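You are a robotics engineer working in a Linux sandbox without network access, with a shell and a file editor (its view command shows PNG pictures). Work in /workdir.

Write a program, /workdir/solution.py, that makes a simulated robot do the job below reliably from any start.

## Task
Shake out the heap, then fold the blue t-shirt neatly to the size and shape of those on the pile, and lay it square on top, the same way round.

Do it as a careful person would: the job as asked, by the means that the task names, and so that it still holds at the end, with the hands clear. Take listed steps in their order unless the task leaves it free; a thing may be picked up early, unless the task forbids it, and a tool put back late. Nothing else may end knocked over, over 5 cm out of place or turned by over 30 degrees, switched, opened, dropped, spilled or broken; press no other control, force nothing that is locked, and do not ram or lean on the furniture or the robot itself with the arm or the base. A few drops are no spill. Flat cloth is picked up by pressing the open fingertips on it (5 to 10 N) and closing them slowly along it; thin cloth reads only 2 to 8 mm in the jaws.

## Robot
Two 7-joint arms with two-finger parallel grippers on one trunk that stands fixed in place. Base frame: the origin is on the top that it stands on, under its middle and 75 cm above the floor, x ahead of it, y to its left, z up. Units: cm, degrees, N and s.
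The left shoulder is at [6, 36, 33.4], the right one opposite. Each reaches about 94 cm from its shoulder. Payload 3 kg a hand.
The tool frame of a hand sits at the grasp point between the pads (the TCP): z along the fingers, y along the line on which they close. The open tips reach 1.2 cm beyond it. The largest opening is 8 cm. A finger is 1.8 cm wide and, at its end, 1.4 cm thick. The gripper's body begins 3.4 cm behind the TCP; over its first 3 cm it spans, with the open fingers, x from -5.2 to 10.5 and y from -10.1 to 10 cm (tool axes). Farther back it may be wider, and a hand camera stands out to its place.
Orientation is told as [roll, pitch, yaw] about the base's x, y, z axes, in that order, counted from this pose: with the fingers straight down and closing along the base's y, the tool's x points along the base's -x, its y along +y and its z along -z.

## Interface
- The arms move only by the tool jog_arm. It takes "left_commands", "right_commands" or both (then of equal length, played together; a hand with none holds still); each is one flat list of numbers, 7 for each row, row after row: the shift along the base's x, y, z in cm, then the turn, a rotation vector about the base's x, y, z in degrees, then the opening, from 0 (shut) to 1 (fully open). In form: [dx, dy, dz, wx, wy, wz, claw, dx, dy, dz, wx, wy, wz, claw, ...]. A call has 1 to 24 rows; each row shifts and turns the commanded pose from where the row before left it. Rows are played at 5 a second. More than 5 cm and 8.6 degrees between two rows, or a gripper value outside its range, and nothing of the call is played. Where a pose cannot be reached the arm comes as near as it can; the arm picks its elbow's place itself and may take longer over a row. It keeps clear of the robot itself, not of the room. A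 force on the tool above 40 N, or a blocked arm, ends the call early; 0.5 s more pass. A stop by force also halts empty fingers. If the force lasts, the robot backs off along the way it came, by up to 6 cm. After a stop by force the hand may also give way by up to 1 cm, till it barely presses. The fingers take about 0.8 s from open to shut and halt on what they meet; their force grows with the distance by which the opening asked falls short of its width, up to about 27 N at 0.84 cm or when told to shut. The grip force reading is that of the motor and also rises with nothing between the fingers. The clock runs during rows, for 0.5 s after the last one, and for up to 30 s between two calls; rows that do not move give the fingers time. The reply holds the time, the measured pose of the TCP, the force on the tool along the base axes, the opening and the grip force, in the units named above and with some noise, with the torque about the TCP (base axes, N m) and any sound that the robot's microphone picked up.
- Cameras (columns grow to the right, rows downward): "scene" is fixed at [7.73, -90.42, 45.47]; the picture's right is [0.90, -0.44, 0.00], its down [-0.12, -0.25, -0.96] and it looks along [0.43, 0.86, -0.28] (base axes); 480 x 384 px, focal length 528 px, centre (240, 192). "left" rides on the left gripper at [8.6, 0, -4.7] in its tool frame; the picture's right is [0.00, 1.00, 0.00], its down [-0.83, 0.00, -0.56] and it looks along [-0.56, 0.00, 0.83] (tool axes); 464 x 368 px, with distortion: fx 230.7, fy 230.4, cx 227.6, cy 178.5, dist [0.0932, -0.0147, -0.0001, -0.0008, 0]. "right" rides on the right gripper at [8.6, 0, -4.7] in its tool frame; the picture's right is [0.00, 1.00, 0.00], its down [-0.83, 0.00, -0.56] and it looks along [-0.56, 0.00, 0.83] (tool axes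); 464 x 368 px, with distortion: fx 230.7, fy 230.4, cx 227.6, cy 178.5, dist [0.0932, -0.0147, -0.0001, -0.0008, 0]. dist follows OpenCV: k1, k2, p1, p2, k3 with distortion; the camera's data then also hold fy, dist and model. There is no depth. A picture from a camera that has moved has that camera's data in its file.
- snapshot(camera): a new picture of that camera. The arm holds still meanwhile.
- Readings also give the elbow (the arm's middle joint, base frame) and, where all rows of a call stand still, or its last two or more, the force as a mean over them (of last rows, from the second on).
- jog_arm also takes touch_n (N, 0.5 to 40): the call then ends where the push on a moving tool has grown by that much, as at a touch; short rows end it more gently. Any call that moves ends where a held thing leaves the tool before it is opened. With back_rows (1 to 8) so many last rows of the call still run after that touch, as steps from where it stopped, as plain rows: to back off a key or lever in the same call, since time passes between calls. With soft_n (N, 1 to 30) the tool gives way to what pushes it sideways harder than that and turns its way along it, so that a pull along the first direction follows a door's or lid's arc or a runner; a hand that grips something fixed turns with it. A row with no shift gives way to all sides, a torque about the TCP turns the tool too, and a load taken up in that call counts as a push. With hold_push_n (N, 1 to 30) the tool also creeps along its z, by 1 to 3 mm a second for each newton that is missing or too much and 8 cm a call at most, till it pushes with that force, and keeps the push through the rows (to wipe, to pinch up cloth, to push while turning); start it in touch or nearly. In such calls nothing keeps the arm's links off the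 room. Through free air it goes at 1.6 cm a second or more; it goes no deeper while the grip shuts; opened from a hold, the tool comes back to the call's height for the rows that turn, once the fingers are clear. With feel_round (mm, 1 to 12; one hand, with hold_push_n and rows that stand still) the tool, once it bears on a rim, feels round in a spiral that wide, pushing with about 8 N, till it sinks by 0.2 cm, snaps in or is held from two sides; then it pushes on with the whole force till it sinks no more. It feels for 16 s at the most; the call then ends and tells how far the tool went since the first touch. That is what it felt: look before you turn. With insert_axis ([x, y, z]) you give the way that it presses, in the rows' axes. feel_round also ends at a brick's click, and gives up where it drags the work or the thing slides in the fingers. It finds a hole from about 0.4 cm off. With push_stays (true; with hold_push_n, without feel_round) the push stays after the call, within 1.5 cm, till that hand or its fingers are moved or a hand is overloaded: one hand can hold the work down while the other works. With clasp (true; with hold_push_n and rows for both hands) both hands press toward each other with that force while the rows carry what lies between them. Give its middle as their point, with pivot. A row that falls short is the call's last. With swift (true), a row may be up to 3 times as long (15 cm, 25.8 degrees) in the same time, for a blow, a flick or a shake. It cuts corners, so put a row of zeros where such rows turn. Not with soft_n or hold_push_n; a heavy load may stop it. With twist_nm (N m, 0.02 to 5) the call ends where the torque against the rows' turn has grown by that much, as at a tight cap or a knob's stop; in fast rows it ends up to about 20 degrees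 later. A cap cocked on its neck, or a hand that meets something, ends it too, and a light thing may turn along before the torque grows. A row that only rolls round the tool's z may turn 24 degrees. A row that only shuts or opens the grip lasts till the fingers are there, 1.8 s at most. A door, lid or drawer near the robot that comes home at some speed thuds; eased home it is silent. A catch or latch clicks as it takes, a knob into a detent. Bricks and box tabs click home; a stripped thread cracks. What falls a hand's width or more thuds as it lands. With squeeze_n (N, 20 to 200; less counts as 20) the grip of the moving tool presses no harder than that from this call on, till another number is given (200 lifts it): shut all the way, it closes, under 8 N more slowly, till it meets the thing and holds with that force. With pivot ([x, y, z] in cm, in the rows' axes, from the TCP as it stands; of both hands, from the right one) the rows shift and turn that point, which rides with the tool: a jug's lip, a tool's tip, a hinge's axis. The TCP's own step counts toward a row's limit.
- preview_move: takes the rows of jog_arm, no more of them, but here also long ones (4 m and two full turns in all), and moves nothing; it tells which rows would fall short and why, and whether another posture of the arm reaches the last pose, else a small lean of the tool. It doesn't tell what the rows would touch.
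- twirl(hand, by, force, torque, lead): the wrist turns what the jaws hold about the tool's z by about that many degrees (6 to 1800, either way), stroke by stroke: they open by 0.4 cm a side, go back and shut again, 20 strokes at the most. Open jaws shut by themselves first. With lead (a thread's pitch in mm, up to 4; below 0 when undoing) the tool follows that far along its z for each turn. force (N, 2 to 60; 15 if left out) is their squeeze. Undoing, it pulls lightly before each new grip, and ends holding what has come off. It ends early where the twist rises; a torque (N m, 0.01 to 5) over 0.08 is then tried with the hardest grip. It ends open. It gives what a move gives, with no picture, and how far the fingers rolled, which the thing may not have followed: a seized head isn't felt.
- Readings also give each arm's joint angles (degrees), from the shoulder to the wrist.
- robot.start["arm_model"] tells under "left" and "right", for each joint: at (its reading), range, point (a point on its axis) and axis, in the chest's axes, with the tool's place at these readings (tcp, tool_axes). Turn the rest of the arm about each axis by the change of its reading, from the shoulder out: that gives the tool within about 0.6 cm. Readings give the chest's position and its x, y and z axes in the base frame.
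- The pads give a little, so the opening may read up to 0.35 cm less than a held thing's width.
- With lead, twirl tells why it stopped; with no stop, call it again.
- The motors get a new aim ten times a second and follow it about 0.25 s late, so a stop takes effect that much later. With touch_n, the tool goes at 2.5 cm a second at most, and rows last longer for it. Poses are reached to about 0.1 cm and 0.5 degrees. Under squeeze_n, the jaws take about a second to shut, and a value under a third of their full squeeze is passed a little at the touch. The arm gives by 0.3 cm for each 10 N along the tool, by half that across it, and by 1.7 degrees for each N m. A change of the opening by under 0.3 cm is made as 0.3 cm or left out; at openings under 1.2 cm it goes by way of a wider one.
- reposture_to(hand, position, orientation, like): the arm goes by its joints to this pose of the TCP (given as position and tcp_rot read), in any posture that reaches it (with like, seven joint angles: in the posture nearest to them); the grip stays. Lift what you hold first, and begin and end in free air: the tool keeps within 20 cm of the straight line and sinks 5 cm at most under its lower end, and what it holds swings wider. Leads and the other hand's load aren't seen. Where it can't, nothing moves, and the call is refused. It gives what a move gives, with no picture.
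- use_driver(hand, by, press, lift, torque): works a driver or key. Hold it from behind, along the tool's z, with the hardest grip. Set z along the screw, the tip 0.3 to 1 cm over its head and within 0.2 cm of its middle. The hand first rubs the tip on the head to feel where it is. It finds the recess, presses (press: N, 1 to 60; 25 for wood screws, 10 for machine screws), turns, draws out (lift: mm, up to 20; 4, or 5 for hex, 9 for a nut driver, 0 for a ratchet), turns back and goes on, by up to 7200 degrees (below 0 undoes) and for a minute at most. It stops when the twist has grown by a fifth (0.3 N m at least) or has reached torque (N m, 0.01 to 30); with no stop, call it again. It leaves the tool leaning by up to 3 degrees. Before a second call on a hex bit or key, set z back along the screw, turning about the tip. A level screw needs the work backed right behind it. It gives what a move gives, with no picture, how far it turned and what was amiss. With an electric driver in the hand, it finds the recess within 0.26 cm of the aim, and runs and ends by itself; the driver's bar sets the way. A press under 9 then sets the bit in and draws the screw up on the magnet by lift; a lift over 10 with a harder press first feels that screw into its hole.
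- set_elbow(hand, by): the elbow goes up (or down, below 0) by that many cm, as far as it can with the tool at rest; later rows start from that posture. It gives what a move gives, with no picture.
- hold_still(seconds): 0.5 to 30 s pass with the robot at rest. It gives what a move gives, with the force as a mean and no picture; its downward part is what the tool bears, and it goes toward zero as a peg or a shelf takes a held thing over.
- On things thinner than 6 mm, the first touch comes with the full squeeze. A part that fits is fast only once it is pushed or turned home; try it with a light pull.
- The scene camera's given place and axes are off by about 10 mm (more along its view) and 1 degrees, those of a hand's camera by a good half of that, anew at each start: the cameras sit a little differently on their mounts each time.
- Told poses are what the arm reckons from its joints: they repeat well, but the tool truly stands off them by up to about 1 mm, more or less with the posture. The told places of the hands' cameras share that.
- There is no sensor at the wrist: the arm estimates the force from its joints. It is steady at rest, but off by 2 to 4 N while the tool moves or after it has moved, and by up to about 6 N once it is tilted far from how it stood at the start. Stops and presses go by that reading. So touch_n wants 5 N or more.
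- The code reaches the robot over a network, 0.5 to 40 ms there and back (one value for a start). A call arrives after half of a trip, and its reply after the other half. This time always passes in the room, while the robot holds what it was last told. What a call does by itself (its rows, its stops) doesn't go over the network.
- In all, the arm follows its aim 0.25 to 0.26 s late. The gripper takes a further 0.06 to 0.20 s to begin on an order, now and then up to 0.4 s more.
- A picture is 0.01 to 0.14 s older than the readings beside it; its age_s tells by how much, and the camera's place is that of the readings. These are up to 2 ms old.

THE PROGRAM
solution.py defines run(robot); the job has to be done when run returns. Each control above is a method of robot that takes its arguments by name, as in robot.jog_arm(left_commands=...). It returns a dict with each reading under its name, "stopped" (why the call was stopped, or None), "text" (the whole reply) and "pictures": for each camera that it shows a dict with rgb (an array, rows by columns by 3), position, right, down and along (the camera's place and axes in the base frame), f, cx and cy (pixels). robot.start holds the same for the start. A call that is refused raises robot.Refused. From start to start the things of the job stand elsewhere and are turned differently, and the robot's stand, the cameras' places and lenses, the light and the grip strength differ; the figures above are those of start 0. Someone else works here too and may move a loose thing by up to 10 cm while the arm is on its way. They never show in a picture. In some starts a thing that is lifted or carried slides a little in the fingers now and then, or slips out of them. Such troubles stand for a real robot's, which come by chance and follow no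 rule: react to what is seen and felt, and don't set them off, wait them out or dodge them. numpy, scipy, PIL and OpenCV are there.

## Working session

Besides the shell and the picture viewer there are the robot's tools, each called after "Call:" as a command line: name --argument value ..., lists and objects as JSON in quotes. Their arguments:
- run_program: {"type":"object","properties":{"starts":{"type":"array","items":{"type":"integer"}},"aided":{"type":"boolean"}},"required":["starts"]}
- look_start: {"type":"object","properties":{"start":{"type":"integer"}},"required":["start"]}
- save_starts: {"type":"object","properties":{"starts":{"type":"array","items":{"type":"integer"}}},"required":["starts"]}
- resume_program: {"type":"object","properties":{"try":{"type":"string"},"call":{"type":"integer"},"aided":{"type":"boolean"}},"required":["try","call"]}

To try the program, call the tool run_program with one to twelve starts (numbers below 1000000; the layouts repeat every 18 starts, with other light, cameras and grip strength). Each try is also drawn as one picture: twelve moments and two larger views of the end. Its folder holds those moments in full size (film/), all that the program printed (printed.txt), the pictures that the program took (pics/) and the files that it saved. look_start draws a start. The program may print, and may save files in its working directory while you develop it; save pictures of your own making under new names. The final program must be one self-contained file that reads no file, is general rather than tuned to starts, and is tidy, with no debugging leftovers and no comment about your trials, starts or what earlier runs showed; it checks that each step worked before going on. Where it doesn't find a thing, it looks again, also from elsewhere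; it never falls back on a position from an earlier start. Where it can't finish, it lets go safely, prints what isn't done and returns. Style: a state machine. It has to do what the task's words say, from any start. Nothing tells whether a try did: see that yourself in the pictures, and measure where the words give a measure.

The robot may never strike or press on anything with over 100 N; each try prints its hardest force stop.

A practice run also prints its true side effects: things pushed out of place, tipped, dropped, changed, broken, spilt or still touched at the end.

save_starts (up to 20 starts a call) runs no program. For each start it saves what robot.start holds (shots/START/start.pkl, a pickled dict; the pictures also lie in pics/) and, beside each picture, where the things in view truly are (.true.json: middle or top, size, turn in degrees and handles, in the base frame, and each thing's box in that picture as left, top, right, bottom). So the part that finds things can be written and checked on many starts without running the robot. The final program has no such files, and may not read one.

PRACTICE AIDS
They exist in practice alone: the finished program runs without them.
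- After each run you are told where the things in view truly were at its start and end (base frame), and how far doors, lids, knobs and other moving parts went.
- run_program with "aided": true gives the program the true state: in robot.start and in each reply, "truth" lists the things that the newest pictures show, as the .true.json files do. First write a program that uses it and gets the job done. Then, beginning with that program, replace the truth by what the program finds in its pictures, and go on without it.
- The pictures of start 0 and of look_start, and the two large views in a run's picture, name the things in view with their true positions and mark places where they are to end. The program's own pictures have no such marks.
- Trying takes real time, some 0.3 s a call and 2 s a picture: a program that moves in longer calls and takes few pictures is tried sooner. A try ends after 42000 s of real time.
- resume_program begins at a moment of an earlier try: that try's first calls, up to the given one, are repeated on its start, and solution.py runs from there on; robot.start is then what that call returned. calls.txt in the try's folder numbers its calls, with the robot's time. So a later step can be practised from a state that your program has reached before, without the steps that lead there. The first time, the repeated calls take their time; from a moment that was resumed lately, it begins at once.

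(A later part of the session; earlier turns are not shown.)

```bash
cd /workdir && ls -la . src tools runs | head -120 && cat src/base.py src/lib1.py src/lib2.py
```

```text
.:
total 56
drwxr-xr-x  9 agent agent  4096 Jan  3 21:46 .
drwxr-xr-x 22 root  root   4096 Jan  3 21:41 ..
drwxr-xr-x  2 agent agent  4096 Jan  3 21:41 pics
drwxr-xr-x 69 agent agent  4096 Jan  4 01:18 runs
drwxr-xr-x 20 agent agent  4096 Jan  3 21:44 shots
-rw-r--r--  1 agent agent 20267 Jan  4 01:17 solution.py
drwxr-xr-x  2 agent agent  4096 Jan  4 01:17 src
drwxr-xr-x  3 agent agent  4096 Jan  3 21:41 start0
drwxr-xr-x  2 agent agent  4096 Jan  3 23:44 tools
drwxr-xr-x  2 agent agent  4096 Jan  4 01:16 view

runs:
total 276
drwxr-xr-x 69 agent agent 4096 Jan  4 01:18 .
drwxr-xr-x  9 agent agent 4096 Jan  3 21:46 ..
drwxr-xr-x  3 agent agent 4096 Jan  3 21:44 002_start1
drwxr-xr-x  4 agent agent 4096 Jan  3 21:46 003_start0
drwxr-xr-x  4 agent agent 4096 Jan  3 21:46 003_start2
drwxr-xr-x  4 agent agent 4096 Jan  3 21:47 004_start0
drwxr-xr-x  4 agent agent 4096 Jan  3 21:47 004_start1
drwxr-xr-x  4 agent agent 4096 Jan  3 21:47 004_start2
drwxr-xr-x  4 agent agent 4096 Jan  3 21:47 004_start3
drwxr-xr-x  4 agent agent 4096 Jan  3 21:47 004_start4
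drwxr-xr-x  4 agent agent 4096 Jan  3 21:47 004_start5
drwxr-xr-x  4 agent agent 4096 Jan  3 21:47 004_start6
drwxr-xr-x  4 agent agent 4096 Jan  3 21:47 004_start7
drwxr-xr-x  4 agent agent 4096 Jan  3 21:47 004_start8
drwxr-xr-x  4 agent agent 4096 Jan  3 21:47 005_start10
drwxr-xr-x  4 agent agent 4096 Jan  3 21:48 005_start11
drwxr-xr-x  4 agent agent 4096 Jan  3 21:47 005_start12
drwxr-xr-x  4 agent agent 4096 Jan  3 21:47 005_start13
drwxr-xr-x  4 agent agent 4096 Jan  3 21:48 005_start14
drwxr-xr-x  4 agent agent 4096 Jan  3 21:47 005_start15
drwxr-xr-x  4 agent agent 4096 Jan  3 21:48 005_start16
drwxr-xr-x  4 agent agent 4096 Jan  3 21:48 005_start17
drwxr-xr-x  4 agent agent 4096 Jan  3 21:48 005_start9
drwxr-xr-x  4 agent agent 4096 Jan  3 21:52 006_start0
drwxr-xr-x  4 agent agent 4096 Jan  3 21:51 006_start4
drwxr-xr-x  4 agent agent 4096 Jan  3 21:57 007_start0
drwxr-xr-x  4 agent agent 4096 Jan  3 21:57 007_start1
drwxr-xr-x  4 agent agent 4096 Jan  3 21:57 007_start10
drwxr-xr-x  4 agent agent 4096 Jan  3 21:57 007_start13
drwxr-xr-x  4 agent agent 4096 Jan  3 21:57 007_start14
drwxr-xr-x  4 agent agent 4096 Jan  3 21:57 007_start15
drwxr-xr-x  4 agent agent 4096 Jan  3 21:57 007_start16
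drwxr-xr-x  4 agent agent 4096 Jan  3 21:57 007_start3
drwxr-xr-x  4 agent agent 4096 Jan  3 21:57 007_start4
drwxr-xr-x  4 agent agent 4096 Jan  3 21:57 007_start5
drwxr-xr-x  4 agent agent 4096 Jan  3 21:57 007_start7
drwxr-xr-x  4 agent agent 4096 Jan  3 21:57 007_start8
drwxr-xr-x  4 agent agent 4096 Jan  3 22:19 008_start0
drwxr-xr-x  4 agent agent 4096 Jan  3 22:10 008_start1
drwxr-xr-x  4 agent agent 4096 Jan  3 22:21 008_start10
drwxr-xr-x  4 agent agent 4096 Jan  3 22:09 008_start13
drwxr-xr-x  4 agent agent 4096 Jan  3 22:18 008_start14
drwxr-xr-x  4 agent agent 4096 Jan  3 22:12 008_start15
drwxr-xr-x  4 agent agent 4096 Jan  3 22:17 008_start16
drwxr-xr-x  4 agent agent 4096 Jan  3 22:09 008_start3
drwxr-xr-x  4 agent agent 4096 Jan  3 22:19 008_start4
drwxr-xr-x  4 agent agent 4096 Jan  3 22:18 008_start5
drwxr-xr-x  4 agent agent 4096 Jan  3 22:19 008_start7
drwxr-xr-x  4 agent agent 4096 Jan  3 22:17 008_start8
drwxr-xr-x  4 agent agent 4096 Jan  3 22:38 009_start10
drwxr-xr-x  4 agent agent 4096 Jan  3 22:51 010_start10
drwxr-xr-x  4 agent agent 4096 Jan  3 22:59 011_start10
drwxr-xr-x  4 agent agent 4096 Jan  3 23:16 012_start10
drwxr-xr-x  4 agent agent 4096 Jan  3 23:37 013_start10
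drwxr-xr-x  4 agent agent 4096 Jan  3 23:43 014_start10
drwxr-xr-x  4 agent agent 4096 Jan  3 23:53 015_start10
drwxr-xr-x  4 agent agent 4096 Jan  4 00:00 016_start10
drwxr-xr-x  4 agent agent 4096 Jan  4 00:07 017_start10
drwxr-xr-x  4 agent agent 4096 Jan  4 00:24 018_start10
drwxr-xr-x  4 agent agent 4096 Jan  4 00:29 019_start10
drwxr-xr-x  4 agent agent 4096 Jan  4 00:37 020_start10
drwxr-xr-x  4 agent agent 4096 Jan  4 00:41 021_start1
drwxr-xr-x  4 agent agent 4096 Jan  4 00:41 021_start10
drwxr-xr-x  4 agent agent 4096 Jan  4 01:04 022_start10
drwxr-xr-x  4 agent agent 4096 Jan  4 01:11 023_start10
drwxr-xr-x  4 agent agent 4096 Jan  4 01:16 024_start10
drwxr-xr-x  4 agent agent 4096 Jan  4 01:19 025_start12
drwxr-xr-x  4 agent agent 4096 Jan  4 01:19 025_start26
drwxr-xr-x  4 agent agent 4096 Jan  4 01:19 025_start35

src:
total 84
drwxr-xr-x 2 agent agent 4096 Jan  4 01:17 .
drwxr-xr-x 9 agent agent 4096 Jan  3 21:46 ..
-rw-r--r-- 1 agent agent 7736 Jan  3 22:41 base.py
-rw-r--r-- 1 agent agent  951 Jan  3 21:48 e1.py
-rw-r--r-- 1 agent agent  737 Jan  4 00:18 e10.py
-rw-r--r-- 1 agent agent 1655 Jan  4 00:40 e11.py
-rw-r--r-- 1 agent agent 3806 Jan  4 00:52 e12.py
-rw-r--r-- 1 agent agent 1038 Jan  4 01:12 e13.py
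-rw-r--r-- 1 agent agent 1808 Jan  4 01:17 e14.py
-rw-r--r-- 1 agent agent 3869 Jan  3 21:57 e2.py
-rw-r--r-- 1 agent agent 1567 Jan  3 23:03 e3.py
-rw-r--r-- 1 agent agent 1044 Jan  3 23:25 e4.py
-rw-r--r-- 1 agent agent  554 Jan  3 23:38 e5.py
-rw-r--r-- 1 agent agent  442 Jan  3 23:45 e6.py
-rw-r--r-- 1 agent agent  410 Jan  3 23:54 e7.py
-rw-r--r-- 1 agent agent  520 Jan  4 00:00 e8.py
-rw-r--r-- 1 agent agent  941 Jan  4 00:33 e9.py
-rw-r--r-- 1 agent agent 4248 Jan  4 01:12 lib1.py
-rw-r--r-- 1 agent agent 2669 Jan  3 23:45 lib2.py

tools:
total 40
drwxr-xr-x 2 agent agent 4096 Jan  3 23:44 .
drwxr-xr-x 9 agent agent 4096 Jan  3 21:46 ..
-rw-r--r-- 1 agent agent 3424 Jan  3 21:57 mock.py
-rw-r--r-- 1 agent agent  881 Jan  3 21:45 mont.py
-rwxr-xr-x 1 agent agent  145 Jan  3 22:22 n.sh
-rw-r--r-- 1 agent agent  583 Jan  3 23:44 o.py
-rw-r--r-- 1 agent agent 1018 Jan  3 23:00 orth.py
-rw-r--r-- 1 agent agent  992 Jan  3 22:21 show.py
-rw-r--r-- 1 agent agent  770 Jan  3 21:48 t1.py
-rw-r--r-- 1 agent agent  660 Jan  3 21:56 t2.py
import math, time, pickle
import numpy as np
import cv2
from scipy.spatial.transform import Rotation as Rot
from scipy import ndimage, optimize

T0 = time.time()
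HANDS = ("left", "right")
OTHER = {"left": "right", "right": "left"}
SIDE = {"left": 1.0, "right": -1.0}
SHOULDER = {"left": np.array([6.0, 36.0, 33.4]), "right": np.array([6.0, -36.0, 33.4])}
TIP = 1.2

def unit(v):
    v = np.asarray(v, float)
    return v / max(np.linalg.norm(v), 1e-9)
def heading(v): return math.degrees(math.atan2(v[1], v[0]))
def direction(deg): return np.array([math.cos(math.radians(deg)), math.sin(math.radians(deg))])
def wrap(a, period=360.0): return (a + period / 2) % period - period / 2
def perp(v): return np.array([-v[1], v[0]])

# pose: x, y, z, yaw, lean_x, lean_y, opening(cm); fingers lean toward (lean_x, lean_y) by its length in degrees
def rot_of(p):
    return Rot.from_rotvec([p[5], -p[4], 0.0], degrees=True) * Rot.from_euler("z", p[3], degrees=True)
def azimuth(hand, xy): return heading(np.asarray(xy)[:2] - SHOULDER[hand][:2])
def radius(hand, xy): return float(np.linalg.norm(np.asarray(xy)[:2] - SHOULDER[hand][:2]))
def wrist_span(r, z, lean):
    s, c = math.sin(math.radians(lean)), math.cos(math.radians(lean))
    return math.hypot(r - 8.8 * c - 20.7 * s, z - 8.8 * s + 20.7 * c - 33.4)
def lean_needed(hand, xy, z, span=68.0):
    r = radius(hand, xy)
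    if wrist_span(r, z, 0) < 26 or r < 30:
        return float(next((l for l in range(0, -40, -2) if wrist_span(r, z, l) >= 26), -40))
    best = min(range(0, 111, 2), key=lambda l: (max(wrist_span(r, z, l), span), l))
    return float(best)
def pose(hand, xy, z, yaw=None, opening=0.0, lean=None):
    az = azimuth(hand, xy)
    if lean is None: lean = lean_needed(hand, xy, z)
    lv = lean * direction(az) if np.isscalar(lean) else lean
    return np.array([xy[0], xy[1], z, az if yaw is None else yaw, lv[0], lv[1], opening], float)
def jaw_yaw(hand, xy, closing, bias=0.0):
    mid = azimuth(hand, xy) - SIDE[hand] * bias
    return mid + wrap(heading(closing) - 90 - mid, 180)

def tr(rep):
    for t in rep.get("truth") or []:
        if t["name"] == "blue t-shirt": return t

class Arms:
    def __init__(self, robot):
        self.robot = robot
        self.last = robot.start
        self.log = []
        self.at = {}
        for h in HANDS:
            q = self.last[h + "_joint angles"]
            o = self.last[h + "_opening"]
            self.at[h] = np.array([0, 0, 0, azimuth(h, self.last[h + "_position"]) + SIDE[h] * q[6], 0, 0, o if o > 2.5 else 0.0])
        self.sync()
    def sync(self):
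        for h in HANDS:
            r = Rot.from_euler("xyz", self.last[h + "_tcp_rot"], degrees=True)
            f = r.apply([0, 0, -1.0])
            lean = unit(f[:2]) * math.degrees(math.acos(np.clip(-f[2], -1, 1)))
            yaw = (Rot.from_rotvec([lean[1], -lean[0], 0], degrees=True).inv() * r).as_rotvec(degrees=True)[2]
            p = self.at[h]
            p[:3] = self.last[h + "_position"]; p[3] += wrap(yaw - p[3]); p[4:6] = lean
    def play(self, tracks, tag="", **kw):
        """tracks: hand -> list of poses, one per row"""
        n = len(next(iter(tracks.values())))
        for i in range(0, n, 24):
            args = {}; big = False
            for h, track in tracks.items():
                prev = self.at[h]; rows = []
                for p in track[i:i + 24]:
                    dp = p[:3] - prev[:3]; dr = (rot_of(p) * rot_of(prev).inv()).as_rotvec(degrees=True)
                    dp = dp * min(1, 14.9 / max(np.linalg.norm(dp), 1e-9)); dr = dr * min(1, 25.7 / max(np.linalg.norm(dr), 1e-9))
                    big |= np.linalg.norm(dp) > 4.99 or np.linalg.norm(dr) > 8.59
                    rows += [*dp, *dr, np.clip(p[6] / 8, 0, 1)]; prev = p
                args[h + "_commands"] = [round(float(v), 4) for v in rows]
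                self.at[h] = prev.copy()
            if big: args["swift"] = True
            t = self.last["time_s"]; t1 = time.time()
            self.last = r = self.robot.jog_arm(**args, **kw)
            want = {h: self.at[h].copy() for h in tracks}
            self.sync()
            self.note("%s n=%d%s dt=%.1f t=%.1f real=%.0f " % (tag, min(24, n - i), "S" * bool(big), r["time_s"] - t, r["time_s"], time.time() - t1) + " ".join(
                "%s%s err=%.1f/%.0f F=%s o=%.2f/%.0f q=%s" % (h[0], np.round(self.at[h][:6]).astype(int).tolist(), np.linalg.norm(want[h][:3] - self.at[h][:3]), np.abs(want[h][3:6] - self.at[h][3:6]).max(), np.round(r[h + "_force"]).astype(int).tolist(), r[h + "_opening"], r[h + "_gripper_force"], np.round(r[h + "_joint angles"]).astype(int).tolist()) for h in tracks).replace(", ", ",") + (" STOP " + str(r["stopped"]) if r["stopped"] else ""))
            self.log.append(dict(tag=tag, truth=r.get("truth"), read={k: v for k, v in r.items() if k not in ("pictures", "arm_model")}))
            if r["stopped"]: break
        return self.last
    def note(self, *s):
        with open("notes.txt", "a") as f: print(*s, file=f)
    def move(self, *legs, step=10.0, turn=20.0, tag="", **kw):
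        hands = [h for h in HANDS if any(h in l for l in legs)]
        cur = {h: self.at[h].copy() for h in hands}
        tracks = {h: [] for h in hands}
        for leg in legs:
            n = leg.get("rows", 1)
            for h in hands:
                d = leg.get(h, cur[h]) - cur[h]
                n = max(n, math.ceil(np.linalg.norm(d[:3]) / leg.get("step", step)), math.ceil(np.linalg.norm(d[3:6]) / turn))
            for h in hands:
                goal = leg.get(h, cur[h])
                tracks[h] += [cur[h] + (goal - cur[h]) * (k + 1) / n for k in range(n)]
                cur[h] = goal
        return self.play(tracks, tag=tag, **kw)
    def shifted(self, hand, d=(0, 0, 0), opening=None):
        p = self.at[hand].copy(); p[:3] += d
        if opening is not None: p[6] = opening
        return p
    def snap(self, cam, tag=""):
        rep = self.robot.snapshot(camera=cam)
        pic = rep["pictures"][cam]
        self.log.append(dict(tag=tag, cam=cam, pic=pic, truth=rep.get("truth"), read={k: v for k, v in self.last.items() if k not in ("pictures", "text", "arm_model")}))
        self.truth = tr(rep)
        self.note("SNAP", cam, tag, len(self.log) - 1, self.truth and [self.truth[k] for k in ("own_corners", "neck", "lies_open")])
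        return pic
    def dump(self):
        pickle.dump(self.log, open("log.pkl", "wb"))

def project(pic, pts):
    d = np.asarray(pts, float) - np.asarray(pic["position"])
    z = d @ np.asarray(pic["along"])
    zs = np.maximum(z, 1e-3)
    x = d @ np.asarray(pic["right"]) / zs; y = d @ np.asarray(pic["down"]) / zs
    r2 = x * x + y * y
    if pic.get("dist") is not None:
        k1, k2, p1, p2, k3 = pic["dist"]
        rr = np.minimum(r2, 3.0)
        s = 1 + k1 * rr + k2 * rr ** 2 + k3 * rr ** 3
        x, y = x * s + 2 * p1 * x * y + p2 * (rr + 2 * x * x), y * s + p1 * (rr + 2 * y * y) + 2 * p2 * x * y
    ok = (z > 1) & (r2 < 3)
    return np.stack([pic["f"] * x + pic["cx"], pic.get("fy", pic["f"]) * y + pic["cy"]], -1), ok

X0, X1, Y0, Y1 = 0, 115, -85, 95
def grid(res):
    return np.stack(np.meshgrid(np.arange(X0, X1, res), np.arange(Y0, Y1, res), indexing="ij"), -1)
def ortho(pic, z=0.0, res=0.25):
    G = grid(res)
    uv, ok = project(pic, np.concatenate([G, np.full_like(G[..., :1], z)], -1))
    h, w = pic["rgb"].shape[:2]
    ok &= (uv[..., 0] >= 0) & (uv[..., 0] <= w - 1) & (uv[..., 1] >= 0) & (uv[..., 1] <= h - 1)
    im = cv2.remap(pic["rgb"], uv[..., 0].astype(np.float32), uv[..., 1].astype(np.float32), cv2.INTER_CUBIC)
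    im[~ok] = 0
    return im, ok, uv
def blueness(rgb):
    f = rgb.astype(np.float32) + 4
    return np.log(f[..., 2] / f[..., 0])
RES=0.4
G=grid(RES)
def blue(im):
    f=im.astype(np.float32)+4
    return (np.log(f[...,2]/f[...,0])>0.40)&(np.log(f[...,2]/f[...,1])>0.18)
def comps(m,amin=30):
    lab,n=ndimage.label(ndimage.binary_opening(m))
    cs=[lab==i+1 for i in range(n) if (lab==i+1).sum()*RES*RES>amin]
    return sorted(cs,key=lambda c:-c.sum())
def look_pose(h,x,y,z=60,opening=8.0):
    return np.array([x,y,z,0,-20,0,opening],float)
def pinch(a,zt,grips,opening=8.0,tag="pinch",mode=1):
    over={h:pose(h,xy,zt+9,jaw_yaw(h,xy,c),opening,lean=min(16,lean_needed(h,xy,zt+1.2,70))) for h,(xy,c) in grips.items()}
    down={h:p.copy() for h,p in over.items()}
    for p in down.values(): p[2]=zt+TIP+0.6
    a.move(over,dict(down,step=4),tag=tag+" down")
    tracks={}
    for h in grips:
        p=a.at[h].copy(); tracks[h]=[p.copy() for k in range(2)]
        n=mode
        for k in range(n):
            p=p.copy(); p[6]=opening*(1-(k+1)/n); tracks[h].append(p)
    a.play(tracks,tag=tag+" shut",hold_push_n=7)
def tip(a,h,zt,pile,d):
    im,ok,_=ortho(a.snap(h,"tip"),zt+0.5,RES)
    m=comps(blue(im)&~pile&(G[...,0]<95)&(G[...,1]>-65)&(G[...,1]<60))[0]
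    P=G[m]; s=P@d
    end=P[s>s.max()-1].mean(0)
    near=P[np.linalg.norm(P-end,axis=1)<8].mean(0)
    inw=unit(near-end)
    a.note("tip",end,inw)
    return end+inw*2.5,perp(inw)
def run(robot):
    a = Arms(robot)
    try: go(a,robot)
    except Exception:
        import traceback; a.note(traceback.format_exc()); print("exception")
    finally: a.dump()

def stretch(a,limit,force=3.0,inc=1.0):
    u=unit(a.at["left"][:3]-a.at["right"][:3])
    for k in range(12):
        d=np.linalg.norm(a.at["left"][:3]-a.at["right"][:3])
        T=(np.array(a.last["right_force"])-a.last["left_force"])@u/2
        a.note("span %.1f T %.1f"%(d,T))
        if T>force or d>limit: break
        a.move({"left":a.shifted("left",u*inc),"right":a.shifted("right",-u*inc)},tag="stretch")
    return d

def pinch(a,zt,grips,opening=4.0,tag="pinch",high=8):
    """grips: hand -> (xy, yaw)"""
    over={h:pose(h,xy,zt+high,yaw,opening,lean=float(np.clip(lean_needed(h,xy,zt+4,70),-20,20))) for h,(xy,yaw) in grips.items()}
    down={h:p.copy() for h,p in over.items()}
    for p in down.values(): p[2]=zt+TIP+0.7
    a.move(over,dict(down,step=4),tag=tag+" down")
    a.move({h:a.shifted(h) for h in grips}|{"rows":2},hold_push_n=7,tag=tag+" press")
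    a.note("height",[round(a.at[h][2]-zt,2) for h in grips])
    a.move({h:a.shifted(h,opening=0) for h in grips},tag=tag+" shut")
def line_pinch(a,zt,pl,pr,**k):
    th=90+wrap(heading(np.array(pl)-pr)-90)
    pinch(a,zt,{"left":(pl,th-180),"right":(pr,th)},**k)
def held(a):
    l,r=a.at["left"],a.at["right"]
    return (l[:2]+r[:2])/2, 90+wrap(heading(l-r)-90), np.linalg.norm(l[:2]-r[:2])
def carry(a,zt,way,tag="carry"):
    """way: list of (centre, heading, span, z, step)"""
    c,th,d=held(a); cur=np.array([*c,th,d,(a.at["left"][2]+a.at["right"][2])/2-zt]); th0=th
    tracks={h:[] for h in HANDS}
    for c,th,d,z,step in way:
        goal=np.array([*c,th,d,z]); dl=goal-cur
        n=max(1,math.ceil((np.linalg.norm(dl[[0,1,4]])+abs(dl[3])/2+abs(math.radians(dl[2]))*d/2)/step))
        for k in range(n):
            w=cur+dl*(k+1)/n
            for h in HANDS:
                p=pose(h,w[:2]+SIDE[h]*direction(w[2])*w[3]/2,w[4]+zt,a.at[h][3]+w[2]-th0)
                lim=22+4*max(0,w[4]-2)
                p[4:6]*=min(1,lim/max(1e-6,np.linalg.norm(p[4:6])))
                prev=(tracks[h] or [a.at[h]])[-1]; dv=p[4:6]-prev[4:6]
                p[4:6]=prev[4:6]+dv*min(1,16/max(1e-6,np.linalg.norm(dv)))
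                tracks[h].append(p)
        cur=goal
    a.play(tracks,tag=tag)
def release(a,hands=HANDS,op=3.5,d=(0,0)):
    a.move({h:a.shifted(h,(0,0,0),op) for h in hands},{h:a.shifted(h,(*d,5),op) for h in hands}|{"step":3},tag="release")
def look(a,tag,x=48):
    a.move({h:pose(h,SHOULDER[h][:2]+direction(azimuth(h,a.at[h]))*np.clip(radius(h,a.at[h]),38,70),18,a.at[h][3],4) for h in HANDS if a.at[h][2]<15},
           {"left":look_pose("left",x,18,58),"right":look_pose("right",x,-18,58)},step=14,turn=25,tag="look")
    a.snap("left",tag); a.snap("right",tag)
    return np.array(a.truth["own_corners"])[:,:2],np.array(a.truth["neck"][:2])
def tension(a):
    u=unit(a.at["left"][:3]-a.at["right"][:3])
    return (np.array(a.last["right_force"])-a.last["left_force"])@u/2
def follow(a,zt,ways,steps,tag="follow",**kw):
    """ways: hand -> list of (x,y,z,dyaw)"""
    cur={h:np.array([*a.at[h][:2],a.at[h][2]-zt,0.0]) for h in ways}
    tracks={h:[] for h in ways}
    for i,step in enumerate(steps):
        goal={h:np.array(ways[h][i],float) for h in ways}
        n=max(1,*[math.ceil(max(np.linalg.norm((goal[h]-cur[h])[:3])/step,abs(goal[h][3]-cur[h][3])/(2*step))) for h in ways])
        for h in ways:
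            for k in range(n):
                w=cur[h]+(goal[h]-cur[h])*(k+1)/n
                p=pose(h,w[:2],w[2]+zt,a.at[h][3]+w[3],a.at[h][6],lean=lean_needed(h,w[:2],w[2]+zt,70))
                lim=20+6*max(0,w[2]-2)
                p[4:6]*=min(1,lim/max(1e-6,np.linalg.norm(p[4:6])))
                prev=(tracks[h] or [a.at[h]])[-1]; dv=p[4:6]-prev[4:6]
                p[4:6]=prev[4:6]+dv*min(1,16/max(1e-6,np.linalg.norm(dv)))
                tracks[h].append(p)
        cur=goal
    r=a.play(tracks,tag=tag,**kw)
    if "short" in r.get("text",""): a.note("TEXT",r["text"][:400])
def peel(a,zt,inward,size,shift=(0,0),tag="peel",stretch=1.0):
    """size: hand -> (s,h)"""
    u=unit(a.at["left"][:2]-a.at["right"][:2]); ways={}
    for h in HANDS:
        p=a.at[h][:2]+SIDE[h]*u*stretch/2; s,H=size[h]; e=p+shift
        ways[h]=[(*(e+inward*s*0.4),H*0.7,0),(*(e+inward*s),H,0),(*(e+inward*s),H-.5,0),(*(e+inward*3),3.5,0),(*(e+inward*0.5),2.2,0)]
    d=np.linalg.norm(a.at["left"][:2]-a.at["right"][:2])+stretch
    big=max(HANDS,key=lambda h:size[h][1])
    for i in range(5):
        p,q=np.array(ways[big][i]),np.array(ways[OTHER[big]][i]); v=(p-q)[:3]; w=np.array([*u,0])*SIDE[big]
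        across=v-(v@w)*w; p[:3]=q[:3]+across+w*math.sqrt(d*d-across@across); ways[big][i]=p
    follow(a,zt,{h:w[:2] for h,w in ways.items()},[6,6],tag+" up")
    a.snap("scene",tag+" up")
    follow(a,zt,{h:w[3:] for h,w in ways.items()},[4.5,2],tag+" down")
def pinch(a,zt,grips,opening=4.0,tag="pinch",high=8,thick=0.5):
    over={h:pose(h,xy,zt+high,yaw,opening,lean=float(np.clip(lean_needed(h,xy,zt+4,70),-20,20))) for h,(xy,yaw) in grips.items()}
    down={h:p.copy() for h,p in over.items()}
    for p in down.values(): p[2]=zt+TIP+thick+0.02*np.linalg.norm(p[4:6])
    a.move(over,dict(down,step=4),tag=tag+" down")
    a.move({h:a.shifted(h) for h in grips}|{"rows":3},{h:a.shifted(h,opening=0) for h in grips},hold_push_n=8,tag=tag+" shut")
    a.note("height",[round(float(a.at[h][2]-zt),2) for h in grips])
    if min(a.last[h+"_opening"] for h in grips)<0.1: raise Exception("empty")
```

```bash
cd /workdir && for f in e2 e3 e5 e6 e12 e13 e14; do echo "#### $f"; cat src/$f.py; done
```

```text
#### e2
RES=0.4
G=grid(RES)
def blue(im):
    f=im.astype(np.float32)+4
    return (np.log(f[...,2]/f[...,0])>0.40)&(np.log(f[...,2]/f[...,1])>0.18)
def comps(m,amin=30):
    lab,n=ndimage.label(ndimage.binary_opening(m))
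    cs=[lab==i+1 for i in range(n) if (lab==i+1).sum()*RES*RES>amin]
    return sorted(cs,key=lambda c:-c.sum())
def look_pose(h,x,y,z=60,opening=8.0):
    return np.array([x,y,z,0,-20,0,opening],float)
def pinch(a,zt,grips,opening=8.0,tag="pinch",mode=0):
    over={h:pose(h,xy,zt+9,jaw_yaw(h,xy,c),opening,lean=min(16,lean_needed(h,xy,zt+1.2,70))) for h,(xy,c) in grips.items()}
    down={h:p.copy() for h,p in over.items()}
    for p in down.values(): p[2]=zt+TIP+0.6
    a.move(over,dict(down,step=4),tag=tag+" down")
    tracks={}
    for h in grips:
        p=a.at[h].copy(); tracks[h]=[p.copy() for k in range(2)]
        n=5
        for k in range(n):
            p=p.copy(); p[6]=opening*(1-(k+1)/n); p[0]+=0.02*(-1)**k; tracks[h].append(p)
        tracks[h].append(p.copy())
    a.play(tracks,tag=tag+" shut",hold_push_n=7)
def tip(a,h,zt,pile,d):
    im,ok,_=ortho(a.snap(h,"tip"),zt+0.5,RES)
    m=comps(blue(im)&~pile&(G[...,0]<95)&(G[...,1]>-65)&(G[...,1]<60))[0]
    P=G[m]; s=P@d
    end=P[s>s.max()-1].mean(0)
    near=P[np.linalg.norm(P-end,axis=1)<8].mean(0)
    inw=unit(near-end)
    a.note("tip",end,inw)
    return end+inw*2.5,perp(inw)
def run(robot):
    a = Arms(robot)
    try: go(a,robot)
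    except Exception:
        import traceback; a.note(traceback.format_exc()); print("exception")
    finally: a.dump()
def go(a,robot):
    a.move({"left":look_pose("left",45,30),"right":look_pose("right",45,-25)},tag="look")
    il,ok,_=ortho(a.snap("left"),3,RES); ir,ok,_=ortho(a.snap("right"),7,RES)
    pile=ndimage.binary_dilation(comps(blue(il)&(G[...,1]>0))[0],iterations=8)
    heap=G[comps(blue(ir)&(G[...,1]<5))[0]].mean(0)
    a.move({"left":pose("left",(40,10),3,opening=8),"right":pose("right",heap,22,opening=8)},tag="over")
    a.move({"left":a.shifted("left",(0,0,-4))},step=0.5,touch_n=6,tag="touch")
    zt=a.at["left"][2]-TIP; a.note("zt",zt)
    a.move({"left":a.shifted("left",(0,0,15)),"right":pose("right",heap,6,opening=8)},tag="in")
    a.move({"left":look_pose("left",42,45,50),"right":a.shifted("right",opening=0)},tag="shut")
    a.move({"right":pose("right",heap,40)},{"right":pose("right",(48,0),88,yaw=45)},tag="lift")
    a.snap("scene"); a.snap("left","hang")
    a.move({"right":pose("right",(45,-42),22),"left":look_pose("left",48,12,50)},step=8,tag="lay")
    pinch(a,zt,{"left":tip(a,"left",zt,pile,np.array([0,1.]))})
    a.snap("left","held")
    a.move({"left":pose("left",(48,12),45),"right":pose("right",(45,-42),45)},tag="up")
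    a.move({"right":a.shifted("right",(0,-1,0),8),"rows":2},{"left":pose("left",(45,5),90,yaw=-40),"right":look_pose("right",42,-50,50)},{"left":pose("left",(45,-10),92,yaw=-50)},tag="swap")
    a.snap("scene"); a.snap("right","hang")
    a.move({"left":pose("left",(42,30),45),"right":look_pose("right",48,-22,50)},step=8,tag="lay")
    pinch(a,zt,{"right":tip(a,"right",zt,pile,np.array([0,-1.]))})
    a.snap("right","held")
    a.move({"left":pose("left",(50,32),70,yaw=0),"right":pose("right",(50,-38),70,yaw=0)},tag="up")
    for k in range(8):
        a.move({"left":a.shifted("left",(0,2,0)),"right":a.shifted("right",(0,-2,0))},tag="stretch")
        if a.last["right_force"][1]-a.last["left_force"][1]>12: break
    a.snap("scene","stretched")
    yl,yr=a.at["left"][1]-1,a.at["right"][1]+1
    both=lambda x,z,**k:dict({"left":pose("left",(x,yl),z,yaw=0),"right":pose("right",(x,yr),z,yaw=0)},**k)
    a.move(both(80,60),both(36,8,step=8),both(33,3),tag="fling")
    a.move({h:a.shifted(h,(0,0,1),8) for h in HANDS}|{"rows":3},{"left":look_pose("left",45,15),"right":look_pose("right",45,-25)},tag="look")
    a.snap("left","end"); a.snap("right","end")
#### e3
def go(a,robot):
    zt=0.0
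    a.move({"left":a.shifted("left",(0,0,0),8)},{"left":pose("left",(42,30),12,0,8)},tag="free")
    a.snap("scene","diag"); c=np.array(a.truth["own_corners"])
    h=c[2,:2]; inw=unit([-1,-1])
    pinch(a,zt,{"left":(h+inw*1,-135)},opening=5)
    up=lambda d,z:{h:pose(h,(52,-6+SIDE[h]*d/2),z,-90*SIDE[h]) for h in HANDS}
    a.move(up(55,30),up(68,58),tag="up")
    carry(a,zt,[((82,-6),90,68,57,8),((82,-6),90,68,51,2),((32,-6),90,68,3,7)],"SS")
    release(a); c,n=look(a,"SS")
    c=c[:2]; c=c[np.argsort(-c[:,1])]; u=unit(c[0]-c[1]); v=perp(u)
    line_pinch(a,zt,c[0]-1.5*u+2*v,c[1]+1.5*u+2*v)
    _,_,d=held(a)
    carry(a,zt,[((60,-6),90,d,35,10),((34,-6),90,d,68,10),((24,-6),90,d,67,5),((24,-6),90,d,63,2),((78,-6),90,d,7,7),((84,-6),90,d,2.5,4)],"HH")
    release(a); c,n=look(a,"HH")
    def frame(c,n):
        hc=c[:2].mean(0); ax=unit(n-hc); a.note("frame",hc,n,np.linalg.norm(n-hc),np.linalg.norm(c[0]-c[1]))
        return hc,ax,perp(ax)
    hc,ax,b=frame(c,n)
    if np.linalg.norm(n-hc)<55: return
    b=b*np.sign(b[1])
    line_pinch(a,zt,hc+2*ax+14*b,n-4.5*ax+14*b)
    m,th,d=held(a)
    carry(a,zt,[(m+(0,-14),th+10,d,18,7),((58,-5),90,d,52,9),((81,-5),90,d,55,8),((81,-5),90,d,51,2),((40,-5),90,d,9,7),((35,-5),90,d,2.2,4)],"A")
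    release(a); c,n=look(a,"A")
    pl,pr=np.array([33,-5+d/2]),np.array([33,-5-d/2])
    line_pinch(a,zt,pl+(28,0),pr+(28,0))
    m,th,d=held(a)
    carry(a,zt,[(m+(-24,0),th,d,24,6),(m+(-24,0),th,d,23,1),(m+(-4,0),th,d,4,5),(m+(-1,0),th,d,2.2,3)],"B")
    release(a); c,n=look(a,"B")
#### e5
def go(a,robot):
    zt=0.0
    a.snap("scene","flat")
    c,n=np.array(a.truth["own_corners"])[:,:2],np.array(a.truth["neck"][:2])
    hc=c[:2].mean(0); ax=unit(n-hc); b=perp(ax); b=b*np.sign(b[1])
    line_pinch(a,zt,hc+2*ax+14*b,n-4.5*ax+14*b)
    peel(a,zt,-b,{"left":(15,13),"right":(28,25)},shift=(-2,4),tag="A")
    release(a); c,n=look(a,"A")
    hc=c[0]+23.6*b; ax=unit(n-hc); b=perp(ax); b=b*np.sign(b[1])
    line_pinch(a,zt,n-4.5*ax-14*b,hc+2*ax-14*b)
    peel(a,zt,b,{"right":(14,13),"left":(27,25)},tag="B")
    release(a); c,n=look(a,"B")
#### e6
def go(a,robot):
    zt=0.0
    line_pinch(a,zt,np.array([24.3,-15]),np.array([83,-16.5]))
    peel(a,zt,np.array([0.02,1]),{"right":(14,13),"left":(27,25)},shift=(0,-.7),tag="B")
    release(a); c,n=look(a,"B")
    line_pinch(a,zt,np.array([56,9.5]),np.array([55.3,-13]),thick=0.8)
    peel(a,zt,np.array([-1,0.03]),{"right":(31,30),"left":(31,30)},shift=(2,0),tag="C",stretch=0.5)
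    release(a); c,n=look(a,"C",40)
    a.snap("scene","C")
#### e12
def turn(v,deg): return v[0]*direction(deg)+v[1]*direction(deg+90)
def span_of(hand,p):
    f=rot_of(p).apply([0,0,-1.0]); d=p[:3]-20.7*f-SHOULDER[hand]; al=d@f
    return math.hypot(al,np.linalg.norm(d-al*f)-8.8)
def prints(im):
    f=im.astype(np.float32)+4; b=blue(im)
    holes=ndimage.binary_fill_holes(b)&~b
    out=[]
    for c in comps(holes&(np.log(f[...,0]/f[...,2])>0.4),3):
        g=G[c].mean(0); P=G[holes]-g; r=np.linalg.norm(P,axis=1); P=P[(r>6.5)&(r<13)]
        if len(P)<20: continue
        n=np.linalg.svd(P-P.mean(0),full_matrices=False)[2][1]; out.append(np.array([*g,heading(n*np.sign(n@P.mean(0)))]))
    return out
C2=240.
def push_for(p,q):
    dth=wrap(q[2]-p[2]); w=math.radians(dth)
    v=turn(q[:2]-p[:2],-p[2]-dth/2)/np.sinc(w/2/np.pi)
    side=90*round(heading(v)/90); vn,vt=turn(v,-side)
    if vn<1 or abs(vt)>0.4*vn: return
    h=14.3 if side%180 else 18.6
    s=-(C2*w+h*vt)/vn
    if abs(s)>{0:3,180:8}.get(abs(side),10): return
    n=math.ceil(vn/3.5); path=[]
    for f in [-3/vn]+list(np.linspace(0,1,n+1)):
        c=p[:2]+turn(v*f,p[2]+dth*f/2)*np.sinc(w*f/2/np.pi) if f>=0 else p[:2]-3*direction(p[2]+side)
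        th=p[2]+dth*max(f,0)+side
        path.append((c+turn([-h-1.2,s],th),th))
    for hand in HANDS:
        y0=jaw_yaw(hand,path[0][0],direction(path[0][1]+90),45)
        P=[np.array([*xy,1.75,y0+th-path[0][1],*(22*direction(th)),8.0]) for xy,th in path]
        if all(26<span_of(hand,x)<69.5 for x in (P[0],P[len(P)//2],P[-1])): return hand,P,vn+2*abs(s)+60*abs(vt)/vn+25
def plan(p,q):
    r=push_for(p,q)
    if r: return r,q
    best=None; rng=np.random.default_rng(0)
    for k in range(3000):
        th=rng.normal(0,6); side=rng.choice([0,90,180,-90])
        m=np.array([*(q[:2]-direction(q[2]+side+th/2+rng.normal(0,8))*rng.uniform(3,45)),q[2]+th])
        r1=push_for(p,m); r2=r1 and push_for(m,q)
        if r2 and (best is None or r1[2]+r2[2]<best[0]): best=(r1[2]+r2[2],r1,m)
    return best[1:]
def ptruth(a):
    for l in a.log[::-1][:3]:
        o=[t for t in (l['truth'] or []) if t['name'].startswith('folded')]
        if o: return a.note("PILE",[(t['centre'],t['yaw'],t['tilt']) for t in o])
def see(a,q,z,off):
    a.move({"left":look_pose("left",min(q[0]-5,62),q[1],45),"right":look_pose("right",40,-40,45)},step=14,turn=25,tag="look")
    im,ok,_=ortho(a.snap("left","pile"),z,RES)
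    g=min(prints(im),key=lambda g:np.linalg.norm(g[:2]-q[:2]))
    p=np.array([*(g[:2]-turn(off[:2],g[2]-off[2])),g[2]-off[2]]); a.note("SEEN",p.round(1),g.round(1)); return p,g
def slide(a,p,q,z,off):
    for k in range(4):
        if np.linalg.norm(p[:2]-q[:2])<1.8 and abs(p[2]-q[2])<4: break
        (h,P,c),m=plan(p,q); a.note("plan",h,m.round(1),c)
        up=lambda x:x+[0,0,12,0,0,0,0]
        a.move({h:up(P[0])},{h:P[0],"step":4},{h:P[1],"step":1.5},*[{h:x} for x in P[2:]],tag="push"); ptruth(a)
        back=P[-1].copy(); back[:2]-=2*unit(back[4:6])
        a.move({h:back},{h:up(back)},tag="back")
        p,_=see(a,m,z,off)
    return p
def go(a,robot):
    zt=0.0; off=np.array([3.7,0,0])
    if robot.start["time_s"]>100:
        line_pinch(a,zt,np.array([56,8.]),np.array([55,-14.5]),thick=1,opening=4.5)
        m,th,d=held(a)
        carry(a,zt,[(m,th,d,2.2,1),(m+(-8,0),th,d,2.2,2)],"in"); release(a,op=4.5); look(a,"in",40)
    home,_=see(a,np.array([69,47,0]),4,off)
    p=slide(a,home,np.array([71.5,-3.5,-2]),4,off)
    line_pinch(a,zt,np.array([48,8.]),np.array([47,-14.5]),thick=1,opening=4.5)
    m,th,d=held(a); e=p[:2]+direction(p[2])*16.3
    carry(a,zt,[(m+(1,0),th,d,9,3),(m+(10,0),th,d,10,3),(e-(8,0),90+p[2],d,8,3.5),(e,90+p[2],d,6.5,2)],"draw"); a.snap("scene","drawn"); ptruth(a)
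    release(a,op=4.5)
    _,g=see(a,p,6.5,off); off=np.array([*turn(g[:2]-p[:2],-p[2]),g[2]-p[2]])
    slide(a,p,home,6.5,off)
#### e13
def go(a,robot):
    zt=0.0; off=np.array([3.7,0,0]); home=np.array([69.3,47.2,-12.5]); p=np.array([68,-4,1.2])
    a.move({"left":pose("left",p[:2],10,0,8)},{"left":pose("left",p[:2],5.5,0,8),"step":3},tag="on")
    a.move({"left":a.shifted("left"),"rows":3},{"left":a.shifted("left",(4.5,0,0)),"step":1},hold_push_n=7,tag="drag")
    a.move({"left":a.shifted("left",(0,0,5))}); ptruth(a)
    p,_=see(a,p,4,off)
    line_pinch(a,zt,np.array([48.3,7.5]),np.array([47,-14.]),thick=1,opening=5,high=10)
    m,th,d=held(a); e=p[:2]+direction(p[2])*15.8; d+=0.5
    for w in ([(m+(1,0),th,d,11,3),(m+(10,0),th,d,12,3)],[(e-(12,0),90+p[2],d,10,3.5)],[(e-(3,0),90+p[2],d,9,3.5),(e,90+p[2],d,7,2)]):
        carry(a,4,[(*x[:3],x[3]-4,x[4]) for x in w],"draw"); a.snap("scene","draw"); ptruth(a)
    release(a,op=4.5)
    _,g=see(a,p,6.5,off); off=np.array([*turn(g[:2]-p[:2],-p[2]),g[2]-p[2]])
    a.move({"left":np.array([60,30,20,-80,0,0,8.]),"right":np.array([60,-40,20,80,0,0,8.])}); a.snap("left","side"); a.snap("right","side"); ptruth(a)
#### e14
def go(a,robot):
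    a.move({"left":look_pose("left",45,35),"right":look_pose("right",40,-45,40)},tag="look")
    il,ok,_=ortho(a.snap("left"),3,RES)
    c=G[comps(blue(il)&(G[...,1]>0))[0]].mean(0)
    def peek(c,what):
        a.move({"left":a.shifted("left",(0,0,4))},{"left":pose("left",c+(-20,-20),22,45,8,lean=0)},tag="peek"); a.snap("left","peek")
        o=sorted([t for t in a.log[-1]['truth'] if t['name'].startswith('folded')],key=lambda t:-t['centre'][2])
        a.note("PILE",what,[(t['centre'],t['yaw']) for t in o])
        return np.array(o[0]['centre'][:2]),o[0]['yaw']-90,o[0]['centre'][2]+1
    c,th,top=peek(c,"start")
    def drag(off,d,F,step):
        p=c+turn(off,th)
        a.move({"left":pose("left",p,top+6,0,8)},{"left":pose("left",p,top+1.5,0,8),"step":3},tag="on")
        a.move({"left":a.shifted("left"),"rows":4},{"left":a.shifted("left",(*d,0)),"step":step},hold_push_n=F,tag="drag")
        return peek(c+d,(off,d,F,step))
    c,th,_=drag((-10,0),(-15,0),7,4.5)
    c,th,_=drag((0,0),(0,-15),4,3)
    c,th,_=drag((0,0),(0,15),11,3)
    c,th,_=drag((0,0),(0,-15),7,1)
    c,th,_=drag((-12,0),(0,10),7,2)
    c,th,_=drag((-12,0),(0,-10),7,2)
    def push(side,s,d,dth):
        n=th+side; p=c+turn((-15.5,s),n)
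        P=lambda p,z,t:np.array([*p,top-3.9+z,jaw_yaw("left",c,direction(n+90),45)+t,*(22*direction(n+t)),8])
        e=c+turn(d,n)+turn((-15.5,s),n+dth)
        a.move({"left":P(p-3*direction(n),10,0)},{"left":P(p-3*direction(n),1.75,0),"step":3},{"left":P(p,1.75,0),"step":2},{"left":P(e,1.75,dth),"step":2.5},tag="push")
        a.move({"left":a.shifted("left",(*(-2*direction(n)),0))})
        return peek(c+turn(d,n),("push",side,s,d,dth,"want",(c+turn(d,n)).round(1).tolist(),th+dth+90))
    c,th,_=push(90,-4,(20,5.6),0)
    c,th,_=push(-90,-4,(20,2),18)
```

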